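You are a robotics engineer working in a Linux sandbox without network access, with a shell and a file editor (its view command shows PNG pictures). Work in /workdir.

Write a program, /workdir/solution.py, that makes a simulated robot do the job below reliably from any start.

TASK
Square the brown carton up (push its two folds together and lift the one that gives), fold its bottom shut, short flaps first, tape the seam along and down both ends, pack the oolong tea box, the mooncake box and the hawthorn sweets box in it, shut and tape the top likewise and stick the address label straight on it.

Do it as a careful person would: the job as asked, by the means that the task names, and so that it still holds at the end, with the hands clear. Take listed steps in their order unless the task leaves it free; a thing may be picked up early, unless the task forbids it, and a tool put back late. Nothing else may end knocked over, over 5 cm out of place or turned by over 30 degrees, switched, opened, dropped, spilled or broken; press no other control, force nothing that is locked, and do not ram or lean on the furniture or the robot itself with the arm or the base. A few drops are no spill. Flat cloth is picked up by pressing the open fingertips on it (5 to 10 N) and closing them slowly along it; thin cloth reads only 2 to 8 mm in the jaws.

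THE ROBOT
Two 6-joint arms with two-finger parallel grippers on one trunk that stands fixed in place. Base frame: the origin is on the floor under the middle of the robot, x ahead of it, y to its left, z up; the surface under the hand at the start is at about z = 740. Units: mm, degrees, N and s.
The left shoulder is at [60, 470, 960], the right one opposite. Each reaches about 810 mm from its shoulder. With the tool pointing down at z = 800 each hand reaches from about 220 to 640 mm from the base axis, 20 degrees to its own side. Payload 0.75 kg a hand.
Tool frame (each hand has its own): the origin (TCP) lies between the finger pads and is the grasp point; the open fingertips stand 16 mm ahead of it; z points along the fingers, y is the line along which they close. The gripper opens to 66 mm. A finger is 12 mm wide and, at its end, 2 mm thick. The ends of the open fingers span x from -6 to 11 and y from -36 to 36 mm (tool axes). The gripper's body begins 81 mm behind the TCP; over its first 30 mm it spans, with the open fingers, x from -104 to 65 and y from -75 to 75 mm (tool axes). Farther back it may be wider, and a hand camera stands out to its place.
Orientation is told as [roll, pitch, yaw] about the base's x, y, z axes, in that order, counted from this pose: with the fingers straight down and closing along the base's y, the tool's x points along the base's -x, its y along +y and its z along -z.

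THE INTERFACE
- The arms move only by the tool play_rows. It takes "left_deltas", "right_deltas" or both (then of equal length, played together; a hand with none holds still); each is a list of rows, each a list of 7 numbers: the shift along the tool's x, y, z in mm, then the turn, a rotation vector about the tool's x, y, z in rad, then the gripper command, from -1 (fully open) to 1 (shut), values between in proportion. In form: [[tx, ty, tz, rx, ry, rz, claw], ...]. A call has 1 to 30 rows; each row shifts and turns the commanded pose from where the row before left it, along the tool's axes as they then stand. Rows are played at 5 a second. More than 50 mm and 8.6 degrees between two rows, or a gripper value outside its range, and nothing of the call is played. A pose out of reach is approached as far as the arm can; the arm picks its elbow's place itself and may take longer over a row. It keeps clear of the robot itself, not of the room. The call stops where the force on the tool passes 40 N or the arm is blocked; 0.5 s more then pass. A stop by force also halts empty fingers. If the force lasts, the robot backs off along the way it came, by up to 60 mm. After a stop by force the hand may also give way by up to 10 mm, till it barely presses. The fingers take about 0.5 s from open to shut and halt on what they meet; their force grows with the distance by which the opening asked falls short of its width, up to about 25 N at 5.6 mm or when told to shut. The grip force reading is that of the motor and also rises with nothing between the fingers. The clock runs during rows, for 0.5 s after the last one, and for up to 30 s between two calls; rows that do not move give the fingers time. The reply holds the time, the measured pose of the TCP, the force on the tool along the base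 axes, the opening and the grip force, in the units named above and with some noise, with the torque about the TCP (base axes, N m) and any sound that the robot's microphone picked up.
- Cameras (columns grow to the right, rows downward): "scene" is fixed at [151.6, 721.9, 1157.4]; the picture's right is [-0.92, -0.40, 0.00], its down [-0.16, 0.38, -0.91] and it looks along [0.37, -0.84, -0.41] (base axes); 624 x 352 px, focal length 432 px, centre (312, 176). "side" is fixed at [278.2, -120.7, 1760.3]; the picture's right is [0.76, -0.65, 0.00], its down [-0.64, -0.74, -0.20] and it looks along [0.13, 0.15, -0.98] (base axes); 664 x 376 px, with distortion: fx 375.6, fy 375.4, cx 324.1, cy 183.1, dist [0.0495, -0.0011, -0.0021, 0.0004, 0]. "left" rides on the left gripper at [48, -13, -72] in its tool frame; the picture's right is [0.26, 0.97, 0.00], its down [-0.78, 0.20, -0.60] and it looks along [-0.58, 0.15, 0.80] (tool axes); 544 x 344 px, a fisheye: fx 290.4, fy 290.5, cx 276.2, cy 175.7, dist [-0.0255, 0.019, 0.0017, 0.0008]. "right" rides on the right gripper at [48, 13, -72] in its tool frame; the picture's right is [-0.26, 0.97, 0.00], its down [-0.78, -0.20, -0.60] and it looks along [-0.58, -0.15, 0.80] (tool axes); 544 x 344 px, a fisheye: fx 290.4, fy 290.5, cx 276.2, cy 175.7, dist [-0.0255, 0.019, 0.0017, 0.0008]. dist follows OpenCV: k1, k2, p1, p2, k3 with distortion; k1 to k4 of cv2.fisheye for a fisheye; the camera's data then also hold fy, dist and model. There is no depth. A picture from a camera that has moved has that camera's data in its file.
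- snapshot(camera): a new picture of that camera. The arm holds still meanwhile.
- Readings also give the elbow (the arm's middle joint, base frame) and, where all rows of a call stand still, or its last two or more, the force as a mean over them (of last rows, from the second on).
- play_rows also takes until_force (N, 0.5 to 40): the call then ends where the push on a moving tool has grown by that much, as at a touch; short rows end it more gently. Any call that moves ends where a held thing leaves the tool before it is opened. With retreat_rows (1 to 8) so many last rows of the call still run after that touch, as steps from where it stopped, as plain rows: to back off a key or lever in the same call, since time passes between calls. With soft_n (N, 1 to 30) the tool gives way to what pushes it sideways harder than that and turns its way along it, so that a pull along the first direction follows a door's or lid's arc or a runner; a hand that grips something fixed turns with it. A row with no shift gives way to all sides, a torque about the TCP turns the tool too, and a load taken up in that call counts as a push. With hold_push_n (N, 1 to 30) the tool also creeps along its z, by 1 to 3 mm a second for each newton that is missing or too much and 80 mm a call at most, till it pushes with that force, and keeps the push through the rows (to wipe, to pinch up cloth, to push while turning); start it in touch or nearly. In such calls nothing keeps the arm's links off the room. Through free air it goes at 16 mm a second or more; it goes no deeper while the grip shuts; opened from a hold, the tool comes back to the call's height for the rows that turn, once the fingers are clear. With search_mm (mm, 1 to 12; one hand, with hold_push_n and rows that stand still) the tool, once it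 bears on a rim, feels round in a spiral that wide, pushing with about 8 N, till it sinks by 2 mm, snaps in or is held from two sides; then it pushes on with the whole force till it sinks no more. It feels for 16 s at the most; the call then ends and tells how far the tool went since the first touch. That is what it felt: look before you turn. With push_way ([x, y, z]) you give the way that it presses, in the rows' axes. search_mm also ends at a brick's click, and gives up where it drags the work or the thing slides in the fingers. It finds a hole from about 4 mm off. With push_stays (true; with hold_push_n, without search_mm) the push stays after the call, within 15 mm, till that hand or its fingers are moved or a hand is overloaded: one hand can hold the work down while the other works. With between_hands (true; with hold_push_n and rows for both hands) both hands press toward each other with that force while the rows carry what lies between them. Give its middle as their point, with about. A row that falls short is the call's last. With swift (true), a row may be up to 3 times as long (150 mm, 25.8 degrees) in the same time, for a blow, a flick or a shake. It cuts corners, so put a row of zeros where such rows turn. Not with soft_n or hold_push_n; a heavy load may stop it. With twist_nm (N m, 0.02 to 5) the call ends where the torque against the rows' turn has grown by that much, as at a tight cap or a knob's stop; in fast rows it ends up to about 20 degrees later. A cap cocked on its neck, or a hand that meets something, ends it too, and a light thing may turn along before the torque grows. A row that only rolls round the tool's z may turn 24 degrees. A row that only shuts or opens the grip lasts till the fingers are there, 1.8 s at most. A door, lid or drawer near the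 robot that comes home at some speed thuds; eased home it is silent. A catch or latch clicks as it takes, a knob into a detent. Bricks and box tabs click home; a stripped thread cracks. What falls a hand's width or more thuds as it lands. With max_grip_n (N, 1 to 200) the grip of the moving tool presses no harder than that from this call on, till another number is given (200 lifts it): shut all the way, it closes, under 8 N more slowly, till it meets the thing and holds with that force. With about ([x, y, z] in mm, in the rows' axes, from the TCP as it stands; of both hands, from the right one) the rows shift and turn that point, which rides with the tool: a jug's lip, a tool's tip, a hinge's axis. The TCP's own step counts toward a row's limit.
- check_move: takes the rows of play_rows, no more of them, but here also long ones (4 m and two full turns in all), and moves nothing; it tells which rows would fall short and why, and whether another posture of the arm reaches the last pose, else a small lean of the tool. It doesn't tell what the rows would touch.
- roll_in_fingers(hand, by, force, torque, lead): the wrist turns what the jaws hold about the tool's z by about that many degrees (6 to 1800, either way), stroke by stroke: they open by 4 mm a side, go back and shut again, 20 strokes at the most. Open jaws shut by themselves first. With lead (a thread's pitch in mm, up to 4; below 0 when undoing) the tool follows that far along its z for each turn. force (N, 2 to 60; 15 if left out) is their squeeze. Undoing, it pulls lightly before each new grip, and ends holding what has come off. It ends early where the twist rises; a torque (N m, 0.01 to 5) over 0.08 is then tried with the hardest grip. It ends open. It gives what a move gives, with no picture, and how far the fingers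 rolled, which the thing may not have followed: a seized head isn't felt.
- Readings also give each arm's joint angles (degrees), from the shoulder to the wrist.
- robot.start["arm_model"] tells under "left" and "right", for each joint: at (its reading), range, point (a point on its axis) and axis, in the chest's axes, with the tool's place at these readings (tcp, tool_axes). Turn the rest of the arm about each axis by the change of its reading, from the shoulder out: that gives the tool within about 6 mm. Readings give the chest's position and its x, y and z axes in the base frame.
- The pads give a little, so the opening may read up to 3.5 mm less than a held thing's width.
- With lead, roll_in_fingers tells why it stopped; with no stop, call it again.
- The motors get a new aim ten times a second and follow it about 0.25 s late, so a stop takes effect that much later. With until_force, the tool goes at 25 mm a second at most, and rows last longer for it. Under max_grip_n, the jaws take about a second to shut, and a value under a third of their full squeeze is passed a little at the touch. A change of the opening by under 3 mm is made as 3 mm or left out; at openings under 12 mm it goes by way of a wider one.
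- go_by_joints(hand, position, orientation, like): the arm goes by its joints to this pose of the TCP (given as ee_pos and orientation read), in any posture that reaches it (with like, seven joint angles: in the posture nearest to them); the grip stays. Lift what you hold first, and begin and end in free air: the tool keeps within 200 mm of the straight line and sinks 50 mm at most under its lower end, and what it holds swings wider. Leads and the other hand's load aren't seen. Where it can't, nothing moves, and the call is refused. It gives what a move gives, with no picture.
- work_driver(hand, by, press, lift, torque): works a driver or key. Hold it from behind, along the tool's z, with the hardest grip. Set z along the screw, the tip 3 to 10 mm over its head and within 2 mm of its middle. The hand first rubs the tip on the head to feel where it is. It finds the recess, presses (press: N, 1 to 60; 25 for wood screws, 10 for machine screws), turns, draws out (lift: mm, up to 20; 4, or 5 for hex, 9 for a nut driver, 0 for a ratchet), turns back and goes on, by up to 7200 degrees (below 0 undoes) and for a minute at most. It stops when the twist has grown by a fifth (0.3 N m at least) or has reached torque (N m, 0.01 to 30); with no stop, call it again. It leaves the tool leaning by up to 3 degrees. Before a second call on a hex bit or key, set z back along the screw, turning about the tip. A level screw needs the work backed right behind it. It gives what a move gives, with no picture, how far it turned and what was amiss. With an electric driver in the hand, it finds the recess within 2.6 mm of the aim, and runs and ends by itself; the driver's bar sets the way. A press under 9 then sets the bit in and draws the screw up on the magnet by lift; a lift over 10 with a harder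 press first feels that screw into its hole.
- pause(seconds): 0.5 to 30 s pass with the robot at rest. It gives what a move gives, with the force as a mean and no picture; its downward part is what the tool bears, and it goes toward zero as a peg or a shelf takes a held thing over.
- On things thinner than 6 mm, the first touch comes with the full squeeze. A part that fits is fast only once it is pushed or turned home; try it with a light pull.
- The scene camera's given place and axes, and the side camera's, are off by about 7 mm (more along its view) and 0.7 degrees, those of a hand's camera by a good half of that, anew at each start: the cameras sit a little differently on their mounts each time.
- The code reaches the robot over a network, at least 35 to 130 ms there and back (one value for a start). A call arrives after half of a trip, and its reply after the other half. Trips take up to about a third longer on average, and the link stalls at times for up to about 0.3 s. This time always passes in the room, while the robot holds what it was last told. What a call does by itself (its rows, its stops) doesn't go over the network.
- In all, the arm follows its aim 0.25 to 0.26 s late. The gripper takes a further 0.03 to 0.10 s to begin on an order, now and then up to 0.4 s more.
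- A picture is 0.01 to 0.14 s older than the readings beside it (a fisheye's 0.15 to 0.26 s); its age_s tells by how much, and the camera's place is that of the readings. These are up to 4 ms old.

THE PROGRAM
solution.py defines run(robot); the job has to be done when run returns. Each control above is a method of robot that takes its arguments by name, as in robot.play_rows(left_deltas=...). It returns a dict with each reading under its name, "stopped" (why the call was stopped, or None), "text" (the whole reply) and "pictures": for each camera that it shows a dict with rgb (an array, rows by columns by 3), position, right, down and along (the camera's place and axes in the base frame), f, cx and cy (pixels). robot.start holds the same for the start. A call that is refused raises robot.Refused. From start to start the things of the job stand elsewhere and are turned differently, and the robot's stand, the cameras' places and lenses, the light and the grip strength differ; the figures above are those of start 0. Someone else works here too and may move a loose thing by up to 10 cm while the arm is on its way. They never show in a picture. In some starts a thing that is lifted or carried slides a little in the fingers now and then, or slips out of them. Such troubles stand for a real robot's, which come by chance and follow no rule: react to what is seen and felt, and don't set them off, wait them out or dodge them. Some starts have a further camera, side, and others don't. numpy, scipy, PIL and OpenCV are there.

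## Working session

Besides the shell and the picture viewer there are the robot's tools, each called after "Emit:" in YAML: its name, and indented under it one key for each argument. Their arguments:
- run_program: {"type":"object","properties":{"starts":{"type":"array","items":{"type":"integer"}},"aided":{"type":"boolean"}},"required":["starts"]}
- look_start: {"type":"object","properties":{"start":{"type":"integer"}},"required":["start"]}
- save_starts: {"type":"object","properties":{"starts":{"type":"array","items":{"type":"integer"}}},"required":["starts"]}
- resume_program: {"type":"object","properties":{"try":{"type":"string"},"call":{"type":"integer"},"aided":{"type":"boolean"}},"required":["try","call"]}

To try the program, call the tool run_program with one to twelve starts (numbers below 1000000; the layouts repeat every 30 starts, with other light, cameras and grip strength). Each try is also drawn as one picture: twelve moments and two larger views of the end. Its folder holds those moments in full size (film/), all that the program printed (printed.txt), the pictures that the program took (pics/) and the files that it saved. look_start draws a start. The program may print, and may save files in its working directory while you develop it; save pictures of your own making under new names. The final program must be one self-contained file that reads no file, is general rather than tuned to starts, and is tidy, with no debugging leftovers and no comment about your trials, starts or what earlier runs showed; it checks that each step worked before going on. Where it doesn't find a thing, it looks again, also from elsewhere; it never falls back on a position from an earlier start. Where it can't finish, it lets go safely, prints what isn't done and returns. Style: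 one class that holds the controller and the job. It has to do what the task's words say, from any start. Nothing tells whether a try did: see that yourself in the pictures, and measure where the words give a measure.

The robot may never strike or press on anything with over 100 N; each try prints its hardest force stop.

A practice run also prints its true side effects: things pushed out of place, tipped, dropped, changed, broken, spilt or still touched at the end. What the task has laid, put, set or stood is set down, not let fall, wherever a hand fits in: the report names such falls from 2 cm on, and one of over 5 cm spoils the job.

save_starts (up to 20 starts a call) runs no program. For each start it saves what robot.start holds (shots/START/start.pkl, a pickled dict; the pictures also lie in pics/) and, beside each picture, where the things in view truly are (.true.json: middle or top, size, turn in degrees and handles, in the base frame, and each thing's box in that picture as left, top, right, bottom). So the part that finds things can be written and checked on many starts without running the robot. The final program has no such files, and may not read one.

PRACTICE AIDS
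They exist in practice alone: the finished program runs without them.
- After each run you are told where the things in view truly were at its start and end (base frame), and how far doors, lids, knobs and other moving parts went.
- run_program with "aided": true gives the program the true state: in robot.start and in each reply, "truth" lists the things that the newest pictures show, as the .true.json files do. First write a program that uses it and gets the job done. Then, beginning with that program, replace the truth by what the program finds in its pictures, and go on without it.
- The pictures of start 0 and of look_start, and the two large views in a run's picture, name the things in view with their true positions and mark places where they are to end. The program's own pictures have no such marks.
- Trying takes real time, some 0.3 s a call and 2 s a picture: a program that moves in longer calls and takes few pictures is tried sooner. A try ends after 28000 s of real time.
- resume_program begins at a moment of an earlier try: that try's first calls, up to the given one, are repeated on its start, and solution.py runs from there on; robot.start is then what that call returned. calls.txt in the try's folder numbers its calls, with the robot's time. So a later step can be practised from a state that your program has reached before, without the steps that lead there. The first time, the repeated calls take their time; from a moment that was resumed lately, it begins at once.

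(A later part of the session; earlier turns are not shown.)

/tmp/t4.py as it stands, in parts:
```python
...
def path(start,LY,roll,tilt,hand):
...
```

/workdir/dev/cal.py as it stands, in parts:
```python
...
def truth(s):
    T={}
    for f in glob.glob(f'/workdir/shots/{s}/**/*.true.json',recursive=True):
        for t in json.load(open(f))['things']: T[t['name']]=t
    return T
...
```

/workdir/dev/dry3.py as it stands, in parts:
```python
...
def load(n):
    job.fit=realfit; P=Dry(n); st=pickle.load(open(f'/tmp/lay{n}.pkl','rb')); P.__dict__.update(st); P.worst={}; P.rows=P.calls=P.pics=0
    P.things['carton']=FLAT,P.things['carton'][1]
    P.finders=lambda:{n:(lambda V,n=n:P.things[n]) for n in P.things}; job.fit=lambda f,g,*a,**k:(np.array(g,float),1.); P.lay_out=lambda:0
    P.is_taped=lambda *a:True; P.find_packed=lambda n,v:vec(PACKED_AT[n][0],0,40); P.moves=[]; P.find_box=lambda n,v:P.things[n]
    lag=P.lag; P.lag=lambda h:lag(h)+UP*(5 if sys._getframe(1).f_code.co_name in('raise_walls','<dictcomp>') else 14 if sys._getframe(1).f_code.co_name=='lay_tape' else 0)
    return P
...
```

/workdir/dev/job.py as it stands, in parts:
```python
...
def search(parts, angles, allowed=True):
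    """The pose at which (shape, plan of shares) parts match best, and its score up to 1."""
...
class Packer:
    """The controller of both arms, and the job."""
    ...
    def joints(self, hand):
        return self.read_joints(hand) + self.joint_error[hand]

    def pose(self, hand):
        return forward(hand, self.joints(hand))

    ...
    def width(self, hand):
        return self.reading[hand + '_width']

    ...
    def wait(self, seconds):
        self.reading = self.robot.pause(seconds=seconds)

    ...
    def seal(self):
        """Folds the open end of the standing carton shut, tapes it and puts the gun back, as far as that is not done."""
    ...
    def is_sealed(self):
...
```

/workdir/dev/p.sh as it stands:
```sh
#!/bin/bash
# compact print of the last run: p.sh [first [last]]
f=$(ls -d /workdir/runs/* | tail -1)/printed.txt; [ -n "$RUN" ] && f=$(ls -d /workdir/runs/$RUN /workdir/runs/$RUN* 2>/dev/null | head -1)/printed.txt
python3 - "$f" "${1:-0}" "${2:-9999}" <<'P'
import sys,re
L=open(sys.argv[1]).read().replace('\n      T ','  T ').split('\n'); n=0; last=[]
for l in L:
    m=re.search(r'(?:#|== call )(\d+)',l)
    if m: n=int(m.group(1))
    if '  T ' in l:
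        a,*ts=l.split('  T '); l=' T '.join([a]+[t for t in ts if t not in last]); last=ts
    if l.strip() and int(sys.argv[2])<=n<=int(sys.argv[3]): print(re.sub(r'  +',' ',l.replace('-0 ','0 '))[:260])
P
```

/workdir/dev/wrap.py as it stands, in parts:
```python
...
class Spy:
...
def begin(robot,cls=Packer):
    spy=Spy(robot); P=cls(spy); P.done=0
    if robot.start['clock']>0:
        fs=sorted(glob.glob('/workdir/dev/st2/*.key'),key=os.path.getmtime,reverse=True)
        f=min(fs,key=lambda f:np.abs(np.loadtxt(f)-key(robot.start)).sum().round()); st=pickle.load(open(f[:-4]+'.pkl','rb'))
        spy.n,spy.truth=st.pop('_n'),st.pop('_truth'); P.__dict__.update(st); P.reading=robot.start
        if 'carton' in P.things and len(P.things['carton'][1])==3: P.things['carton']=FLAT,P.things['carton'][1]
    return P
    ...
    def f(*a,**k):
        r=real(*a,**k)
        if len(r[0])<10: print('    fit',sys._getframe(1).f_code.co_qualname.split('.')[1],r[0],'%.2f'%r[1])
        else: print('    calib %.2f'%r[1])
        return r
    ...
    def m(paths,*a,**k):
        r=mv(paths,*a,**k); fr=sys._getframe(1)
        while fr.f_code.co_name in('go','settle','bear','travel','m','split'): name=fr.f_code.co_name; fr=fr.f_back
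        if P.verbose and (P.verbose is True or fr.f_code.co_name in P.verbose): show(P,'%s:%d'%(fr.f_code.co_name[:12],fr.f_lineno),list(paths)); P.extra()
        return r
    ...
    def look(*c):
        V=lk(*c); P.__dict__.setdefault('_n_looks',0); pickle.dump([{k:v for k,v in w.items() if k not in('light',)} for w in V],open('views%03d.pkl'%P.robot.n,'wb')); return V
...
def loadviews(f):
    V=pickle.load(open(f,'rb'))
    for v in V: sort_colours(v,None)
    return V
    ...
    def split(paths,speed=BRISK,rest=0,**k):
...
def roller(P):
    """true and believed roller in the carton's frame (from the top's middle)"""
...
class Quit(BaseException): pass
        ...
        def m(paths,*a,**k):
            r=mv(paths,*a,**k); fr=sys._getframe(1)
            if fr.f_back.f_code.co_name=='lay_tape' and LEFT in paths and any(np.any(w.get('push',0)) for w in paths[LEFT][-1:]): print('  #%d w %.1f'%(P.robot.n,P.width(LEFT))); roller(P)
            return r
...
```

```bash
cd /workdir; RUN=098_start4 dev/p.sh 150 302 | grep -v "fit find_carton" | cut -c1-200; RUN=098_start4 dev/p.sh 500 620 | grep -v "fit find_carton"| cut -c1-200
```

```text
 #166 w 24.4 T roller [-116. -1. -78.] model [-86. -9. -73.] lean 2/-6 side 2 carton [-4. 6.] top 121.0
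 !!#168 ['heard: rip']
 #168 w 23.8 T roller [-117. -2. -8.] model [-93. -10. -4.] lean -0/-6 side 1 carton [-4. 6.] top 121.0
 #170 w 21.8 T roller [-93. 6. 27.] model [-90. -11. 28.] lean -6/-6 side 3 carton [-4. 6.] top 121.0
 !!#172 ['heard: rip']
 #173 w 21.8 T roller [-83. 12. 11.] model [-81. -9. 9.] lean 4/5 side 4 carton [-4. 6.] top 121.0
 #177 w 21.8 T roller [-0. 14. 12.] model [ 1. -6. 10.] lean 6/7 side 3 carton [-4. 2.] top 121.0
 !!#179 ['heard: snap']
 #179 w 21.8 T roller [92. 15. 11.] model [94. -5. 10.] lean 6/7 side 4 carton [-4. 2.] top 121.0
 !!#184 ['heard: rip']
 #184 w 23.5 T roller [119. 24. -80.] model [110. -15. -58.] lean 72/80 side 11 carton [-4. 2.] top 121.0
 !!#186 ['heard: snap']
 fit find_gun [454.8 421.7 13.5] 0.87
NOT YET #225 shut and tape the bottom T 291 94 861 y-133 t90 kb=90 fb=90 lb=89 lw=87 rb=89
 fit find_gun [455.3 421.7 13.6] 0.88
 fit take_gun [455.7 420.9 12.6] 0.85
 fit gauge_gun [ 1.7 -0.2 -1.6 0.5 4. -0. ] 0.71
 #256 w 24.4 T roller [-116. -8. -78.] model [-84. -16. -75.] lean 2/-6 side 2 carton [-4. 6.] top 121.0
 !!#258 ['heard: rip']
 #258 w 23.5 T roller [-118. -7. -9.] model [-92. -16. -6.] lean 1/-6 side 2 carton [-4. 6.] top 121.0
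 #260 w 21.8 T roller [-93. -2. 28.] model [-89. -16. 27.] lean -6/-6 side 2 carton [-4. 6.] top 121.0
 !!#262 ['heard: rip']
 #263 w 21.8 T roller [-82. 4. 11.] model [-81. -14. 9.] lean 4/5 side 3 carton [-4. 6.] top 121.0
 !!#267 ['heard: rip, rip']
 #267 w 21.8 T roller [-3. 4. 12.] model [ -2. -16. 10.] lean 7/8 side 4 carton [-4. 6.] top 121.0
 !!#269 ['heard: rip, rip']
 #269 w 21.8 T roller [90. 6. 12.] model [ 92. -16. 10.] lean 6/8 side 4 carton [-4. 6.] top 121.0
 !!#274 ['heard: rip, rip']
 #274 w 22.6 T roller [119. 12. -71.] model [114. -30. -55.] lean 74/80 side 11 carton [-5. 9.] top 121.0
 !!#276 ['heard: snap']
 fit find_gun [458.1 420.3 12.9] 0.88
== call 302 t=474 shut and tape the bottom T 289 93 861 y-133 t90 kb=90 fb=90 lb=90 lw=87 rb=90 T red tape gun [449.0, 417.0, 769.0] yaw=12.0 tilt=0 foot_top_z=[740.0, 798.0]
 !!#522 ['heard: rip']
 #522 w 24.6 T roller [-113. -1. -75.] model [-78. -6. -71.] lean 2/-6 side 0 carton [-10. 4.] top 52.0
 !!#524 ['heard: rip, snap, rip']
 #524 w 23.8 T roller [-112. 1. -15.] model [-85. -4. -11.] lean 0/-6 side 0 carton [-10. 4.] top 52.0
 !!#526 ['heard: rip']
 #526 w 21.8 T roller [-87. 2. 21.] model [-83. -6. 21.] lean -7/-7 side 0 carton [-10. 4.] top 52.0
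 !!#528 ['heard: rip']
 #529 w 21.8 T roller [-75. 9. 13.] model [-74. -3. 13.] lean 4/5 side 1 carton [-10. 4.] top 52.0
 !!#533 ['heard: rip, rip']
 #533 w 21.8 T roller [ 5. 7. 12.] model [ 6. -9. 13.] lean 6/7 side 1 carton [-10. 4.] top 52.0
 !!#535 ['heard: rip, rip']
 #535 w 21.8 T roller [94. 6. 12.] model [97. -8. 13.] lean 6/7 side 1 carton [-9. 4.] top 52.0
 !!#540 ['heard: rip']
 #540 w 23.8 T roller [124. 29. -86.] model [111. -16. -58.] lean 70/80 side 12 carton [-10. 4.] top 52.0
 !!#542 ['heard: snap']
 fit find_gun [463.1 420.5 12.2] 0.90
== call 567 t=893 shut and tape the top T 286 96 792 y47 t90 kb=90 kt=90 fb=90 ft=90 lb=89 lt=90 lw=88 rb=89 rt=90 T red tape gun [454.0, 417.0, 769.0] yaw=11.0 tilt=0 foot_top_z=[740.0, 798.0]
 fit find_feeder [ 530.7 -269.4 7.2] 0.92
 fit is_labelled [354. 44.6 48.3] 0.89
== call 615 t=964 stick the label on T 281 96 792 y48 t90 kb=90 kt=90 fb=90 ft=90 lb=89 lt=90 lw=88 rb=89 rt=90 T address label [346.0, 43.0, 846.0] yaw=-42.0 tilt=0 foot_top_z=[844.0, 847.0] T label 
```

```bash
cd /workdir; ls runs/098_start4 | head -80 | tr '\n' ' '; ls runs/098_start4/pics | wc -l; sed -n 160,226p runs/098_start4/calls.txt | cut -c1-100 | head -70; cat dev/src/10_vision.py | sed -n 1,250p | grep -n "^def " 
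```

```text
calls.txt film film.png pics printed.txt solution.py views007.pkl views010.pkl views013.pkl views016.pkl views019.pkl views022.pkl views025.pkl views030.pkl views035.pkl views038.pkl views057.pkl views069.pkl views074.pkl views094.pkl views110.pkl views123.pkl views134.pkl views145.pkl views149.pkl views151.pkl views162.pkl views200.pkl views205.pkl views210.pkl views215.pkl views220.pkl views225.pkl views232.pkl views236.pkl views238.pkl views252.pkl views291.pkl views296.pkl views301.pkl views322.pkl views335.pkl views345.pkl views351.pkl views363.pkl views365.pkl views388.pkl views393.pkl views399.pkl views401.pkl views424.pkl views429.pkl views435.pkl views437.pkl views459.pkl views464.pkl views477.pkl views488.pkl views499.pkl views503.pkl views505.pkl views518.pkl views556.pkl views561.pkl views566.pkl views572.pkl views609.pkl views614.pkl 450
160 268.6 s play_rows
161 274.5 s play_rows
162 274.6 s snapshot
163 276.6 s play_rows
164 278.8 s play_rows
165 280.5 s play_rows
166 282.3 s play_rows
167 282.3 s snapshot
168 284.9 s play_rows
169 284.9 s snapshot
170 286.3 s play_rows
171 286.3 s snapshot
172 289.3 s play_rows
173 290.6 s play_rows
174 290.7 s snapshot
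175 293.4 s play_rows
176 295.4 s play_rows
177 298.4 s play_rows
178 298.4 s snapshot
179 301.4 s play_rows
180 301.4 s snapshot
181 304.1 s play_rows
182 306.1 s play_rows
183 311.1 s play_rows
184 315.2 s play_rows
185 315.2 s snapshot
186 318.0 s play_rows
187 319.6 s play_rows
188 324.3 s play_rows
189 326.5 s play_rows
190 328.0 s play_rows
191 331.2 s play_rows
192 332.3 s play_rows
193 333.7 s play_rows
194 334.8 s play_rows
195 336.3 s play_rows
196 339.9 s play_rows
197 339.9 s snapshot
198 340.0 s snapshot
199 340.1 s snapshot
200 340.2 s snapshot
201 341.5 s play_rows
202 341.6 s snapshot
203 341.7 s snapshot
204 341.8 s snapshot
205 341.9 s snapshot
206 344.1 s play_rows
207 344.2 s snapshot
208 344.3 s snapshot
209 344.4 s snapshot
210 344.5 s snapshot
211 348.1 s play_rows
212 348.2 s snapshot
213 348.3 s snapshot
214 348.4 s snapshot
215 348.5 s snapshot
216 351.6 s play_rows
217 351.6 s snapshot
218 351.7 s snapshot
219 351.8 s snapshot
220 351.9 s snapshot
221 355.4 s play_rows
222 355.4 s snapshot
223 355.5 s snapshot
224 355.6 s snapshot
225 355.7 s snapshot
226 359.7 s play_rows
14:def corners(*spans):
18:def block(xs, ys, zs):
22:def disc(centre, radius, side=1):
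28:def project(view, points):
46:def lookup(image, pixels, outside, order=0):
50:def plan_at(height):
54:def cells(points):
59:def sort_colours(view, usual):
86:def screens(colours):
91:def share(views, height, colours):
99:def footprint(shape, margin=0):
107:def room(taken):
112:def stencil(shape, angle, radius):
120:def search(parts, angles, allowed=True):
138:def search_near(views, shape, pose, colours):
152:def showing(views, shape, colours):
160:def outline(view, shape):
183:def match_outline(view, shape, colours, reach):
210:def fit_together(shapes_of, guess, spread, views, palette, reaches):
241:def fit(shape_of, guess, spread, views, colours, reaches=(20, 10, 5, 3)):
```

```bash
cd /workdir; python3 - <<'E'
import sys; sys.path.insert(0,'dev')
from wrap import *
import glob
d='runs/098_start4/'
V=loadviews(d+'views205.pkl')+loadviews(d+'views210.pkl')
ims=[cv2.resize(v['rgb'][...,::-1],(544,330)) for v in V if v['camera']!='scene'][:4]
fs=sorted(glob.glob(d+'pics/*scene.png')); 
sel=[f for f in fs if any(f.split('/')[-1].startswith('%03d'%n) for n in (162,178))]
print([f for f in fs if 155<int(f.split('/')[-1][:3])<190])
ims+=[cv2.resize(cv2.imread(f),(544,330)) for f in sel]
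ims+=[ims[0]*0]*(-len(ims)%2)
cv2.imwrite('v/m.png',np.vstack([np.hstack(ims[i:i+2]) for i in range(0,len(ims),2)]))
E
```

```text
['runs/098_start4/pics/158_scene.png', 'runs/098_start4/pics/170_scene.png', 'runs/098_start4/pics/174_scene.png', 'runs/098_start4/pics/189_scene.png']
```

View /workdir/v/m.png

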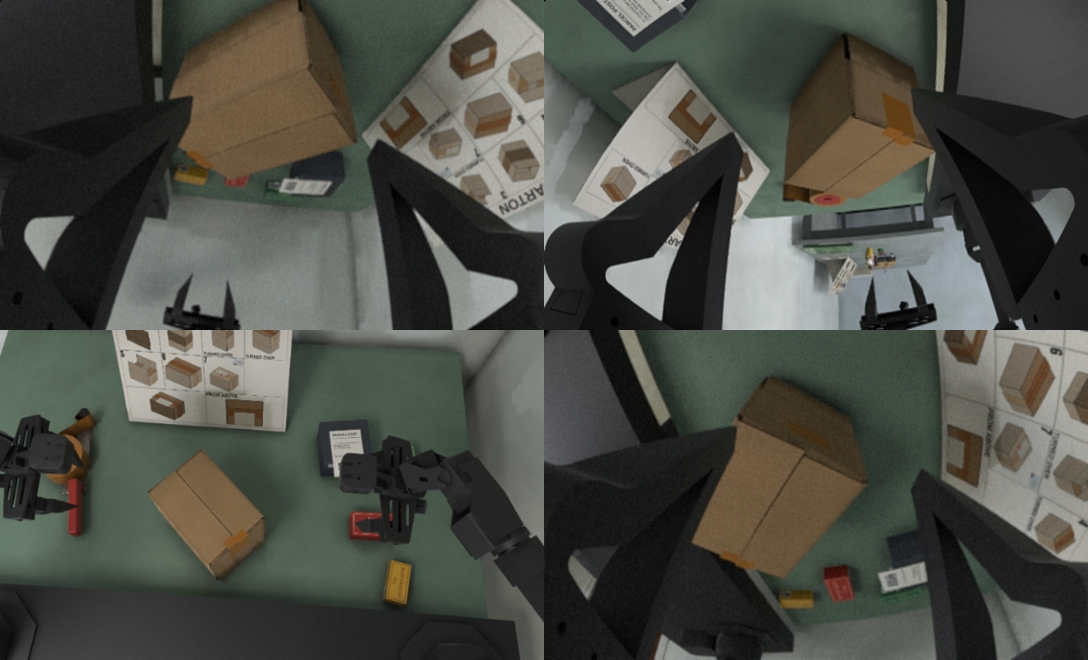

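```bash
cd /workdir; python3 - <<'E'
import glob,re
for f in sorted(glob.glob('runs/*/printed.txt')):
    if int(f[5:8])<78: continue
    t=open(f).read(); out=[]; heard=''
    for l in t.split('\n'):
        if 'gauge_gun' in l and 'fit' in l:
            if out: print(f[5:-12],' '.join(out))
            v=re.findall(r'-?\d+\.?\d*',l.split('gauge_gun')[1]); out=['g z%s r%s |'%(v[2],v[4])]; heard=''
        if 'heard' in l: heard+='r'*len(re.findall(r'\brip\b',l))+'S'*('snap' in l)
        m=re.search(r'T roller \[(.*?)\] model \[(.*?)\] lean (\S+) side (\S+) carton \[(.*?)\]',l)
        if m:
            a,b,c=[[float(x) for x in m.group(i).split()] for i in (1,2,5)]
            out.append('%s(%d,%d)%+d/%+d'%(heard,a[0],a[2],a[1],b[1]+c[1])); heard=''
    if len(out)>1: print(f[5:-12],' '.join(out))
E
```

```text
081_start7 g z-1.5 r0.9 | r(-113,-66)-6/-5 rrS(-112,-41)-4/-3 r(-112,-13)-4/-3 (-113,-6)-4/-3 r(-90,26)-4/-5 (-81,26)+1/+1 r(-80,12)+8/+3 (-54,13)+12/+5 (-29,12)+12/+7 (-5,12)+14/+8 (20,12)+12/+5 S(43,12)+11/+6 (69,12)+10/+5 (71,12)+11/+4 (73,12)+11/+4 (78,11)+12/+3 (84,11)+11/+5 r(87,12)+10/+4 (91,11)+11/+6 (101,10)+10/+5 (126,-3)+14/+8 (141,-3)+13/+8 (138,-18)+4/+1 r(121,-26)+10/+1 r(122,-53)+12/-1 rS(121,-81)+15/+1
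082_start7 g z-1. r-0.1 | rrrSrrrrrrrrrSrr(22,13)+8/-2 rS(22,14)+17/+6 r(17,12)+11/+7 Srr(17,12)-10/-14 rrSr(17,12)-21/-22 Sr(14,12)+0/-3 S(15,12)+1/-1 rr(19,13)+2/-4
083_start7 (143,61)+133/+132
083_start7 g z1.9 r0.1 | (-42,41)+129/+132 (-124,13)+26/+29 (-125,-51)-8/-3 r(-113,-73)-6/-4 rrS(-112,-12)+0/+0 (-97,22)-7/-4 r(-75,12)-3/-9 (-72,12)+2/+1 (-72,12)+2/+1 (-74,12)+3/+0 rrrr(70,12)+5/+1 rrrrS(123,-88)+14/+1 S(228,-52)+17/+0 (222,31)+21/+4
084_start0 g z1.3 r2.5 |
084_start0 g z2.7 r0.7 |
084_start0 g z4.4 r-0.2 |
084_start0 g z1. r2.6 |
084_start0 g z4.2 r0. |
084_start4 g z-1.2 r3.4 |
084_start4 g z-3. r5.1 |
084_start4 g z-1.8 r2.7 |
084_start4 g z-2.5 r4.5 |
085_start0 g z-0.4 r4.1 | (-49,36)+127/+130 (-130,5)+29/+35 (-131,-61)+0/+5 (-117,-80)-5/+1 r(-116,-8)-4/+1 (-93,27)-1/-1 r(-83,12)+0/-5 (-81,12)+7/+3 r(-79,12)+8/+1 (-72,12)+10/+1 (-64,13)+11/-1 (-64,13)+12/+0 (-64,13)+12/+0 (-63,13)+12/+0 S(61,11)+83/+9 (118,-57)+79/-1 (224,-32)+60/-8 (202,47)+56/-10
086_start0 g z1.1 r2.2 | (-50,36)+123/+129 (-129,3)+28/+34 (-133,-60)-4/+3 (-117,-82)-4/+1 r(-116,-10)-6/+1 (-94,25)-2/+1 r(-85,11)-2/-7 (-80,12)+6/+3 (-81,12)+7/+3 r(-39,12)+5/+2 r(11,12)+3/-1 r(60,12)+3/-2 rrr(122,-91)+20/-2 S(236,-51)+13/-8 (215,31)+7/-2
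087_start0 g z0.8 r2.5 | rrrrrrr(99,25)-1/-7 (116,16)-2/-7 (126,5)-3/-6 (122,-20)-1/-6 r(117,-27)+6/-8 r(118,-51)+10/-9 (119,-76)+15/-8 (154,-78)+18/-7 S(223,-50)-1/-9 (205,32)-8/-10
088_start1 g z2.8 r3.7 | (-116,-76)+3/+1 r(-115,-6)-1/-1 (-96,29)+5/+0 r(-80,12)+11/+3 rrr(89,11)+11/+1 r(119,-75)+27/-5
088_start1 g z3.1 r2.2 | (-118,-80)-7/-10 r(-115,-9)-4/-9 r(-96,28)-4/-10 (-84,11)+6/-6 rrrr(91,11)+1/-8 r(117,-81)+16/-11
088_start1 g z6.7 r1.8 | r(-110,-77)-1/-3 rrS(-112,-18)+2/-1 (-96,16)+4/-3 rr(-78,12)+7/-2 rrrr(97,12)+7/+2 r(120,-84)+24/-3
093_start4 g z-6.9 r7.1 | (-116,-82)-4/-5 r(-116,-13)-7/-6 r(-90,22)-1/-5 r(-79,10)+3/-6 rS(-114,-14)+3/+0 rS(-139,-4)-12/-22
098_start25 g z-15. r5. | (-113,-69)+16/+1 (-114,-3)+19/+1 (-114,-74)+17/-1 (-115,-4)+20/+2 (-112,-79)+24/-2 (-113,-6)+26/-2 (-109,23)+17/-4 (-90,11)+22/-1 (106,-2)+86/+6
098_start4 g z-3. r4.8 | (-116,-78)-1/-3 r(-117,-8)-2/-4 (-93,27)+6/-5 r(-83,11)+12/-3 (0,12)+14/-4 S(92,11)+15/-3 r(119,-80)+24/-13
098_start4 g z-1.6 r4. | (-116,-78)-8/-10 r(-118,-9)-7/-10 (-93,28)-2/-10 r(-82,11)+4/-8 rr(-3,12)+4/-10 rr(90,12)+6/-10 rr(119,-71)+12/-21
098_start4 g z-5.6 r1.1 | r(-113,-75)-1/-2 rrS(-112,-15)+1/+0 r(-87,21)+2/-2 r(-75,13)+9/+1 rr(5,12)+7/-5 rr(94,12)+6/-4 r(124,-86)+29/-12
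```

```bash
cd /workdir; python3 - <<'E'
import cv2,numpy as np,glob
d='runs/098_start4/pics/'
fs=sorted(glob.glob(d+'*scene.png')); print([f[-13:-10] for f in fs])
print(sorted(glob.glob('runs/098_start4/film/*')))
ims=[cv2.imread(d+n+'_scene.png') for n in('158','174')]
print(sorted(glob.glob(d+'15*')+glob.glob(d+'16*')+glob.glob(d+'17*')))
cv2.imwrite('v/m.png',np.hstack(ims))
E
```

```text
['000', '007', '034', '039', '067', '082', '087', '113', '131', '145', '158', '170', '174', '189', '194', '196', '198', '201', '205', '207', '212', '227', '232', '237', '242', '247', '252', '259', '263', '281', '286', '288', '290', '293', '297', '299', '304', '320', '325', '330', '353', '366', '376', '382', '394', '420', '425', '431', '457', '462', '468', '492', '497', '510', '522', '533', '537', '553', '558', '560', '562', '565', '569', '571', '576', '590', '595', '600', '606', '644', '649']
['runs/098_start4/film/00_0s.png', 'runs/098_start4/film/01_120s.png', 'runs/098_start4/film/02_332s.png', 'runs/098_start4/film/03_428s.png', 'runs/098_start4/film/04_561s.png', 'runs/098_start4/film/05_630s.png', 'runs/098_start4/film/06_708s.png', 'runs/098_start4/film/07_821s.png', 'runs/098_start4/film/08_844s.png', 'runs/098_start4/film/09_888s.png', 'runs/098_start4/film/10_943s.png', 'runs/098_start4/film/11_964s.png']
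['runs/098_start4/pics/156_left.json', 'runs/098_start4/pics/156_left.png', 'runs/098_start4/pics/157_right.json', 'runs/098_start4/pics/157_right.png', 'runs/098_start4/pics/158_scene.json', 'runs/098_start4/pics/158_scene.png', 'runs/098_start4/pics/159_side.json', 'runs/098_start4/pics/159_side.png', 'runs/098_start4/pics/169_left.json', 'runs/098_start4/pics/169_left.png', 'runs/098_start4/pics/170_scene.json', 'runs/098_start4/pics/170_scene.png', 'runs/098_start4/pics/171_side.json', 'runs/098_start4/pics/171_side.png', 'runs/098_start4/pics/173_left.json', 'runs/098_start4/pics/173_left.png', 'runs/098_start4/pics/174_scene.json', 'runs/098_start4/pics/174_scene.png', 'runs/098_start4/pics/175_side.json', 'runs/098_start4/pics/175_side.png', 'runs/098_start4/pics/177_left.json', 'runs/098_start4/pics/177_left.png']
```

View /workdir/v/m.png

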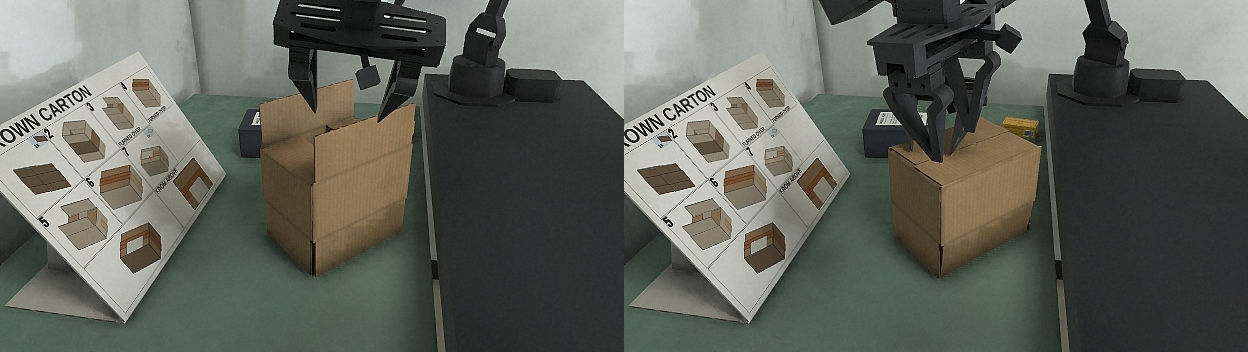

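```bash
cd /workdir; cat > dev/tp.py <<'E'
"""taping harness: records views and truth at each move of lay_tape"""
from wrap import *
def record(P,cams=('left','right','scene')):
    mv=P.move; P._log=[]
    def m(paths,*a,**k):
        r=mv(paths,*a,**k); fr=sys._getframe(1).f_back
        if fr.f_code.co_name in('lay_tape',) and LEFT in paths or fr.f_code.co_name=='travel' and fr.f_back.f_code.co_name in('gauge_gun',):
            P.wait(.5); V=Packer.look(P,*cams); print('  #%d line %d w %.1f'%(P.robot.n,fr.f_lineno,P.width(LEFT))); roller(P)
            P._log.append(dict(line=fr.f_lineno,views=[{k:v for k,v in w.items() if k not in('light',)} for w in V],pose=P.pose(LEFT),q=P.joints(LEFT),grip=P.gun_grip,width=P.width(LEFT),goal=P.goal[LEFT],carton=P.things['carton'][1],level=P.level,truth={k:v for k,v in P.robot.truth.items() if k in('red tape gun','brown carton')}))
            pickle.dump(P._log,open('tape.pkl','wb'))
        return r
    P.move=m
E
cat > solution.py <<'E'
import sys; sys.path.insert(0,'/workdir/dev')
from tp import *
def run(robot):
    P=begin(robot); record(P); P.seal(); print(P.is_sealed()); print('\n'*3000)
E
```

```text
(no output)
```

Emit:
resume_program:
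  try: "098_start4"
  call: 111
  aided: true

```text
start 4: the program ran to its end; ended at 379 s after 180 calls; force stops 0; side effects: none; picture: runs/099_start4/film.png
truly, at the start (base frame, mm): brown carton middle [424.0, 128.0, 742.0], turned -111.0 degrees; oolong tea box middle [517.0, -423.0, 760.0], turned -174.0 degrees; brown carton inside top [382.0, 144.0, 813.0], turned -111.0 degrees; mooncake box middle [345.0, -193.0, 758.0], turned 24.0 degrees; hawthorn sweets box middle [247.0, -393.0, 756.0], turned 169.0 degrees; address label middle [523.0, -270.0, 815.0], turned -83.0 degrees; brown carton left wall middle [435.0, 156.0, 748.0], turned to 2.0 degrees (shut 90.0, open 0.0); brown carton left bottom flap middle [358.0, 186.0, 748.0], turned to 0.0 degrees (shut 90.0, open 0.0); brown carton front bottom flap middle [343.0, 159.0, 742.0], turned to 0.0 degrees (shut 90.0, open 0.0); label feeder middle [549.0, -267.0, 777.0], turned -83.0 degrees; brown carton left top flap middle [512.0, 127.0, 748.0], turned to 0.0 degrees (shut 90.0, open 0.0); brown carton front top flap middle [505.0, 98.0, 742.0], turned to 0.0 degrees (shut 90.0, open 0.0); brown carton back wall middle [374.0, -2.0, 751.0], turned to 178.0 degrees (shut 90.0, open 0.0); brown carton back bottom flap middle [294.0, 28.0, 751.0], turned to 0.0 degrees (shut 90.0, open 0.0); brown carton right wall middle [364.0, -31.0, 744.0], turned to 2.0 degrees (shut 90.0, open 0.0); brown carton back top flap middle [455.0, -33.0, 751.0], turned to 0.0 degrees (shut 90.0, open 0.0)
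truly, at the end (base frame, mm): brown carton middle [290.0, 93.0, 861.0], turned -132.0 degrees; oolong tea box middle [517.0, -423.0, 760.0], turned -174.0 degrees; brown carton inside top [343.0, 45.0, 906.0], turned -132.0 degrees; mooncake box middle [369.0, -343.0, 758.0], turned 91.0 degrees; hawthorn sweets box middle [247.0, -393.0, 756.0], turned 169.0 degrees; address label middle [523.0, -270.0, 815.0], turned -83.0 degrees; brown carton left bottom flap middle [385.0, 93.0, 908.0], turned to 90.0 degrees (shut 90.0, open 0.0); brown carton front bottom flap middle [317.0, 69.0, 912.0], turned to 90.3 degrees (shut 90.0, open 0.0); brown carton left wall middle [410.0, 118.0, 861.0], turned to 87.4 degrees (shut 90.0, open 0.0); brown carton back bottom flap middle [366.0, 16.0, 912.0], turned to 90.3 degrees (shut 90.0, open 0.0); red tape gun middle [444.0, 419.0, 769.0], turned 13.0 degrees; brown carton right bottom flap middle [298.0, -7.0, 908.0], turned to 90.1 degrees (shut 90.0, open 0.0); brown carton right wall middle [273.0, -33.0, 861.0], turned to 87.4 degrees (shut 90.0, open 0.0); brown carton left top flap middle [410.0, 118.0, 779.0], turned to -0.0 degrees (shut 90.0, open 0.0); brown carton front top flap middle [291.0, 93.0, 775.0], turned to 1.5 degrees (shut 90.0, open 0.0); label feeder middle [549.0, -267.0, 777.0], turned -83.0 degrees
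truly, parts that move: brown carton left wall turns from 90 (shut) to 0 (open) degrees: 2 at the start, 2 to 135 on the way, 87.4 at the end; brown carton left bottom flap turns from 90 (shut) to 0 (open) degrees: 0 at the start, 0 to 142.9 on the way, 90 at the end; brown carton front bottom flap turns from 90 (shut) to 0 (open) degrees: 0 at the start, 0 to 90.4 on the way, 90.3 at the end; brown carton left top flap turns from 90 (shut) to 0 (open) degrees: 0 at the start, 0 to 0 on the way, -0 at the end; brown carton front top flap turns from 90 (shut) to 0 (open) degrees: 0 at the start, 0 to 9.2 on the way, 1.5 at the end; brown carton back wall turns from 90 (shut) to 0 (open) degrees: 178 at the start, 45 to 178 on the way, 92.6 at the end; brown carton back bottom flap turns from 90 (shut) to 0 (open) degrees: 0 at the start, -8.9 to 90.3 on the way, 90.3 at the end; brown carton right wall turns from 90 (shut) to 0 (open) degrees: 2 at the start, 2 to 135 on the way, 87.4 at the end
```

```bash
cd /workdir; dev/p.sh | cut -c1-170; python3 - <<'E'
import sys; sys.path.insert(0,'dev')
from wrap import *
L=pickle.load(open('runs/099_start4/tape.pkl','rb'))
rows=[]
for i in (0,4,8,11):
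    rows.append(np.hstack([cv2.resize(v['rgb'][...,::-1],(480,290),interpolation=cv2.INTER_AREA) for v in L[i]['views']]))
cv2.imwrite('v/m.png',np.vstack(rows))
E
```

```text
 #164 line 731 w 22.0 T roller [137. 127. -5.] model [137. 124. -6.] lean -1/0 side -1 carton [-3. 7.] top 121.0
 #172 line 1499 w 22.0 T roller [-129. 26. 8.] model [-128. 21. 3.] lean -3/-3 side -1 carton [-3. 7.] top 121.0
 #178 line 1501 w 22.0 T roller [-130. -2. -57.] model [-130. -7. -63.] lean -5/-4 side -1 carton [-3. 7.] top 121.0
 #184 line 1502 w 24.1 T roller [-117. -5. -77.] model [-86. -11. -74.] lean 2/-6 side 1 carton [-3. 7.] top 121.0
 !!#186 ['heard: rip']
 #190 line 1503 w 23.2 T roller [-117. 1. -7.] model [-94. -9. -5.] lean -0/-6 side 2 carton [-3. 7.] top 121.0
 #196 line 1506 w 21.8 T roller [-96. -2. 27.] model [-91. -11. 26.] lean -6/-6 side 0 carton [-3. 7.] top 121.0
 !!#198 ['heard: rip']
 #202 line 1509 w 21.8 T roller [-87. -3. 11.] model [-86. -18. 10.] lean 5/6 side 0 carton [-3. 7.] top 121.0
 !!#205 ['heard: rip']
 #208 line 1515 w 21.8 T roller [-83. 8. 11.] model [-80. -6. 9.] lean 4/5 side 2 carton [-3. 7.] top 121.0
 #216 line 1519 w 21.8 T roller [ 1. 10. 11.] model [ 2. -6. 10.] lean 6/7 side 2 carton [-3. 1.] top 121.0
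 !!#218 ['heard: snap']
 #222 line 1519 w 21.8 T roller [91. 11. 11.] model [94. -6. 10.] lean 6/7 side 2 carton [-3. 1.] top 121.0
 #230 line 1524 w 21.8 T roller [123. 1. 4.] model [128. -14. 7.] lean 69/71 side 2 carton [-4. 0.] top 121.0
 #236 line 1525 w 23.2 T roller [118. 23. -83.] model [110. -14. -60.] lean 71/79 side 10 carton [-4. 0.] top 121.0
 #242 line 1527 w 23.2 T roller [235. 22. -51.] model [214. -15. -43.] lean 31/40 side 9 carton [-4. 1.] top 121.0
 #248 line 1528 w 22.9 T roller [215. 1. 30.] model [200. -12. 34.] lean 18/25 side 1 carton [-7. -0.] top 121.0
False
```

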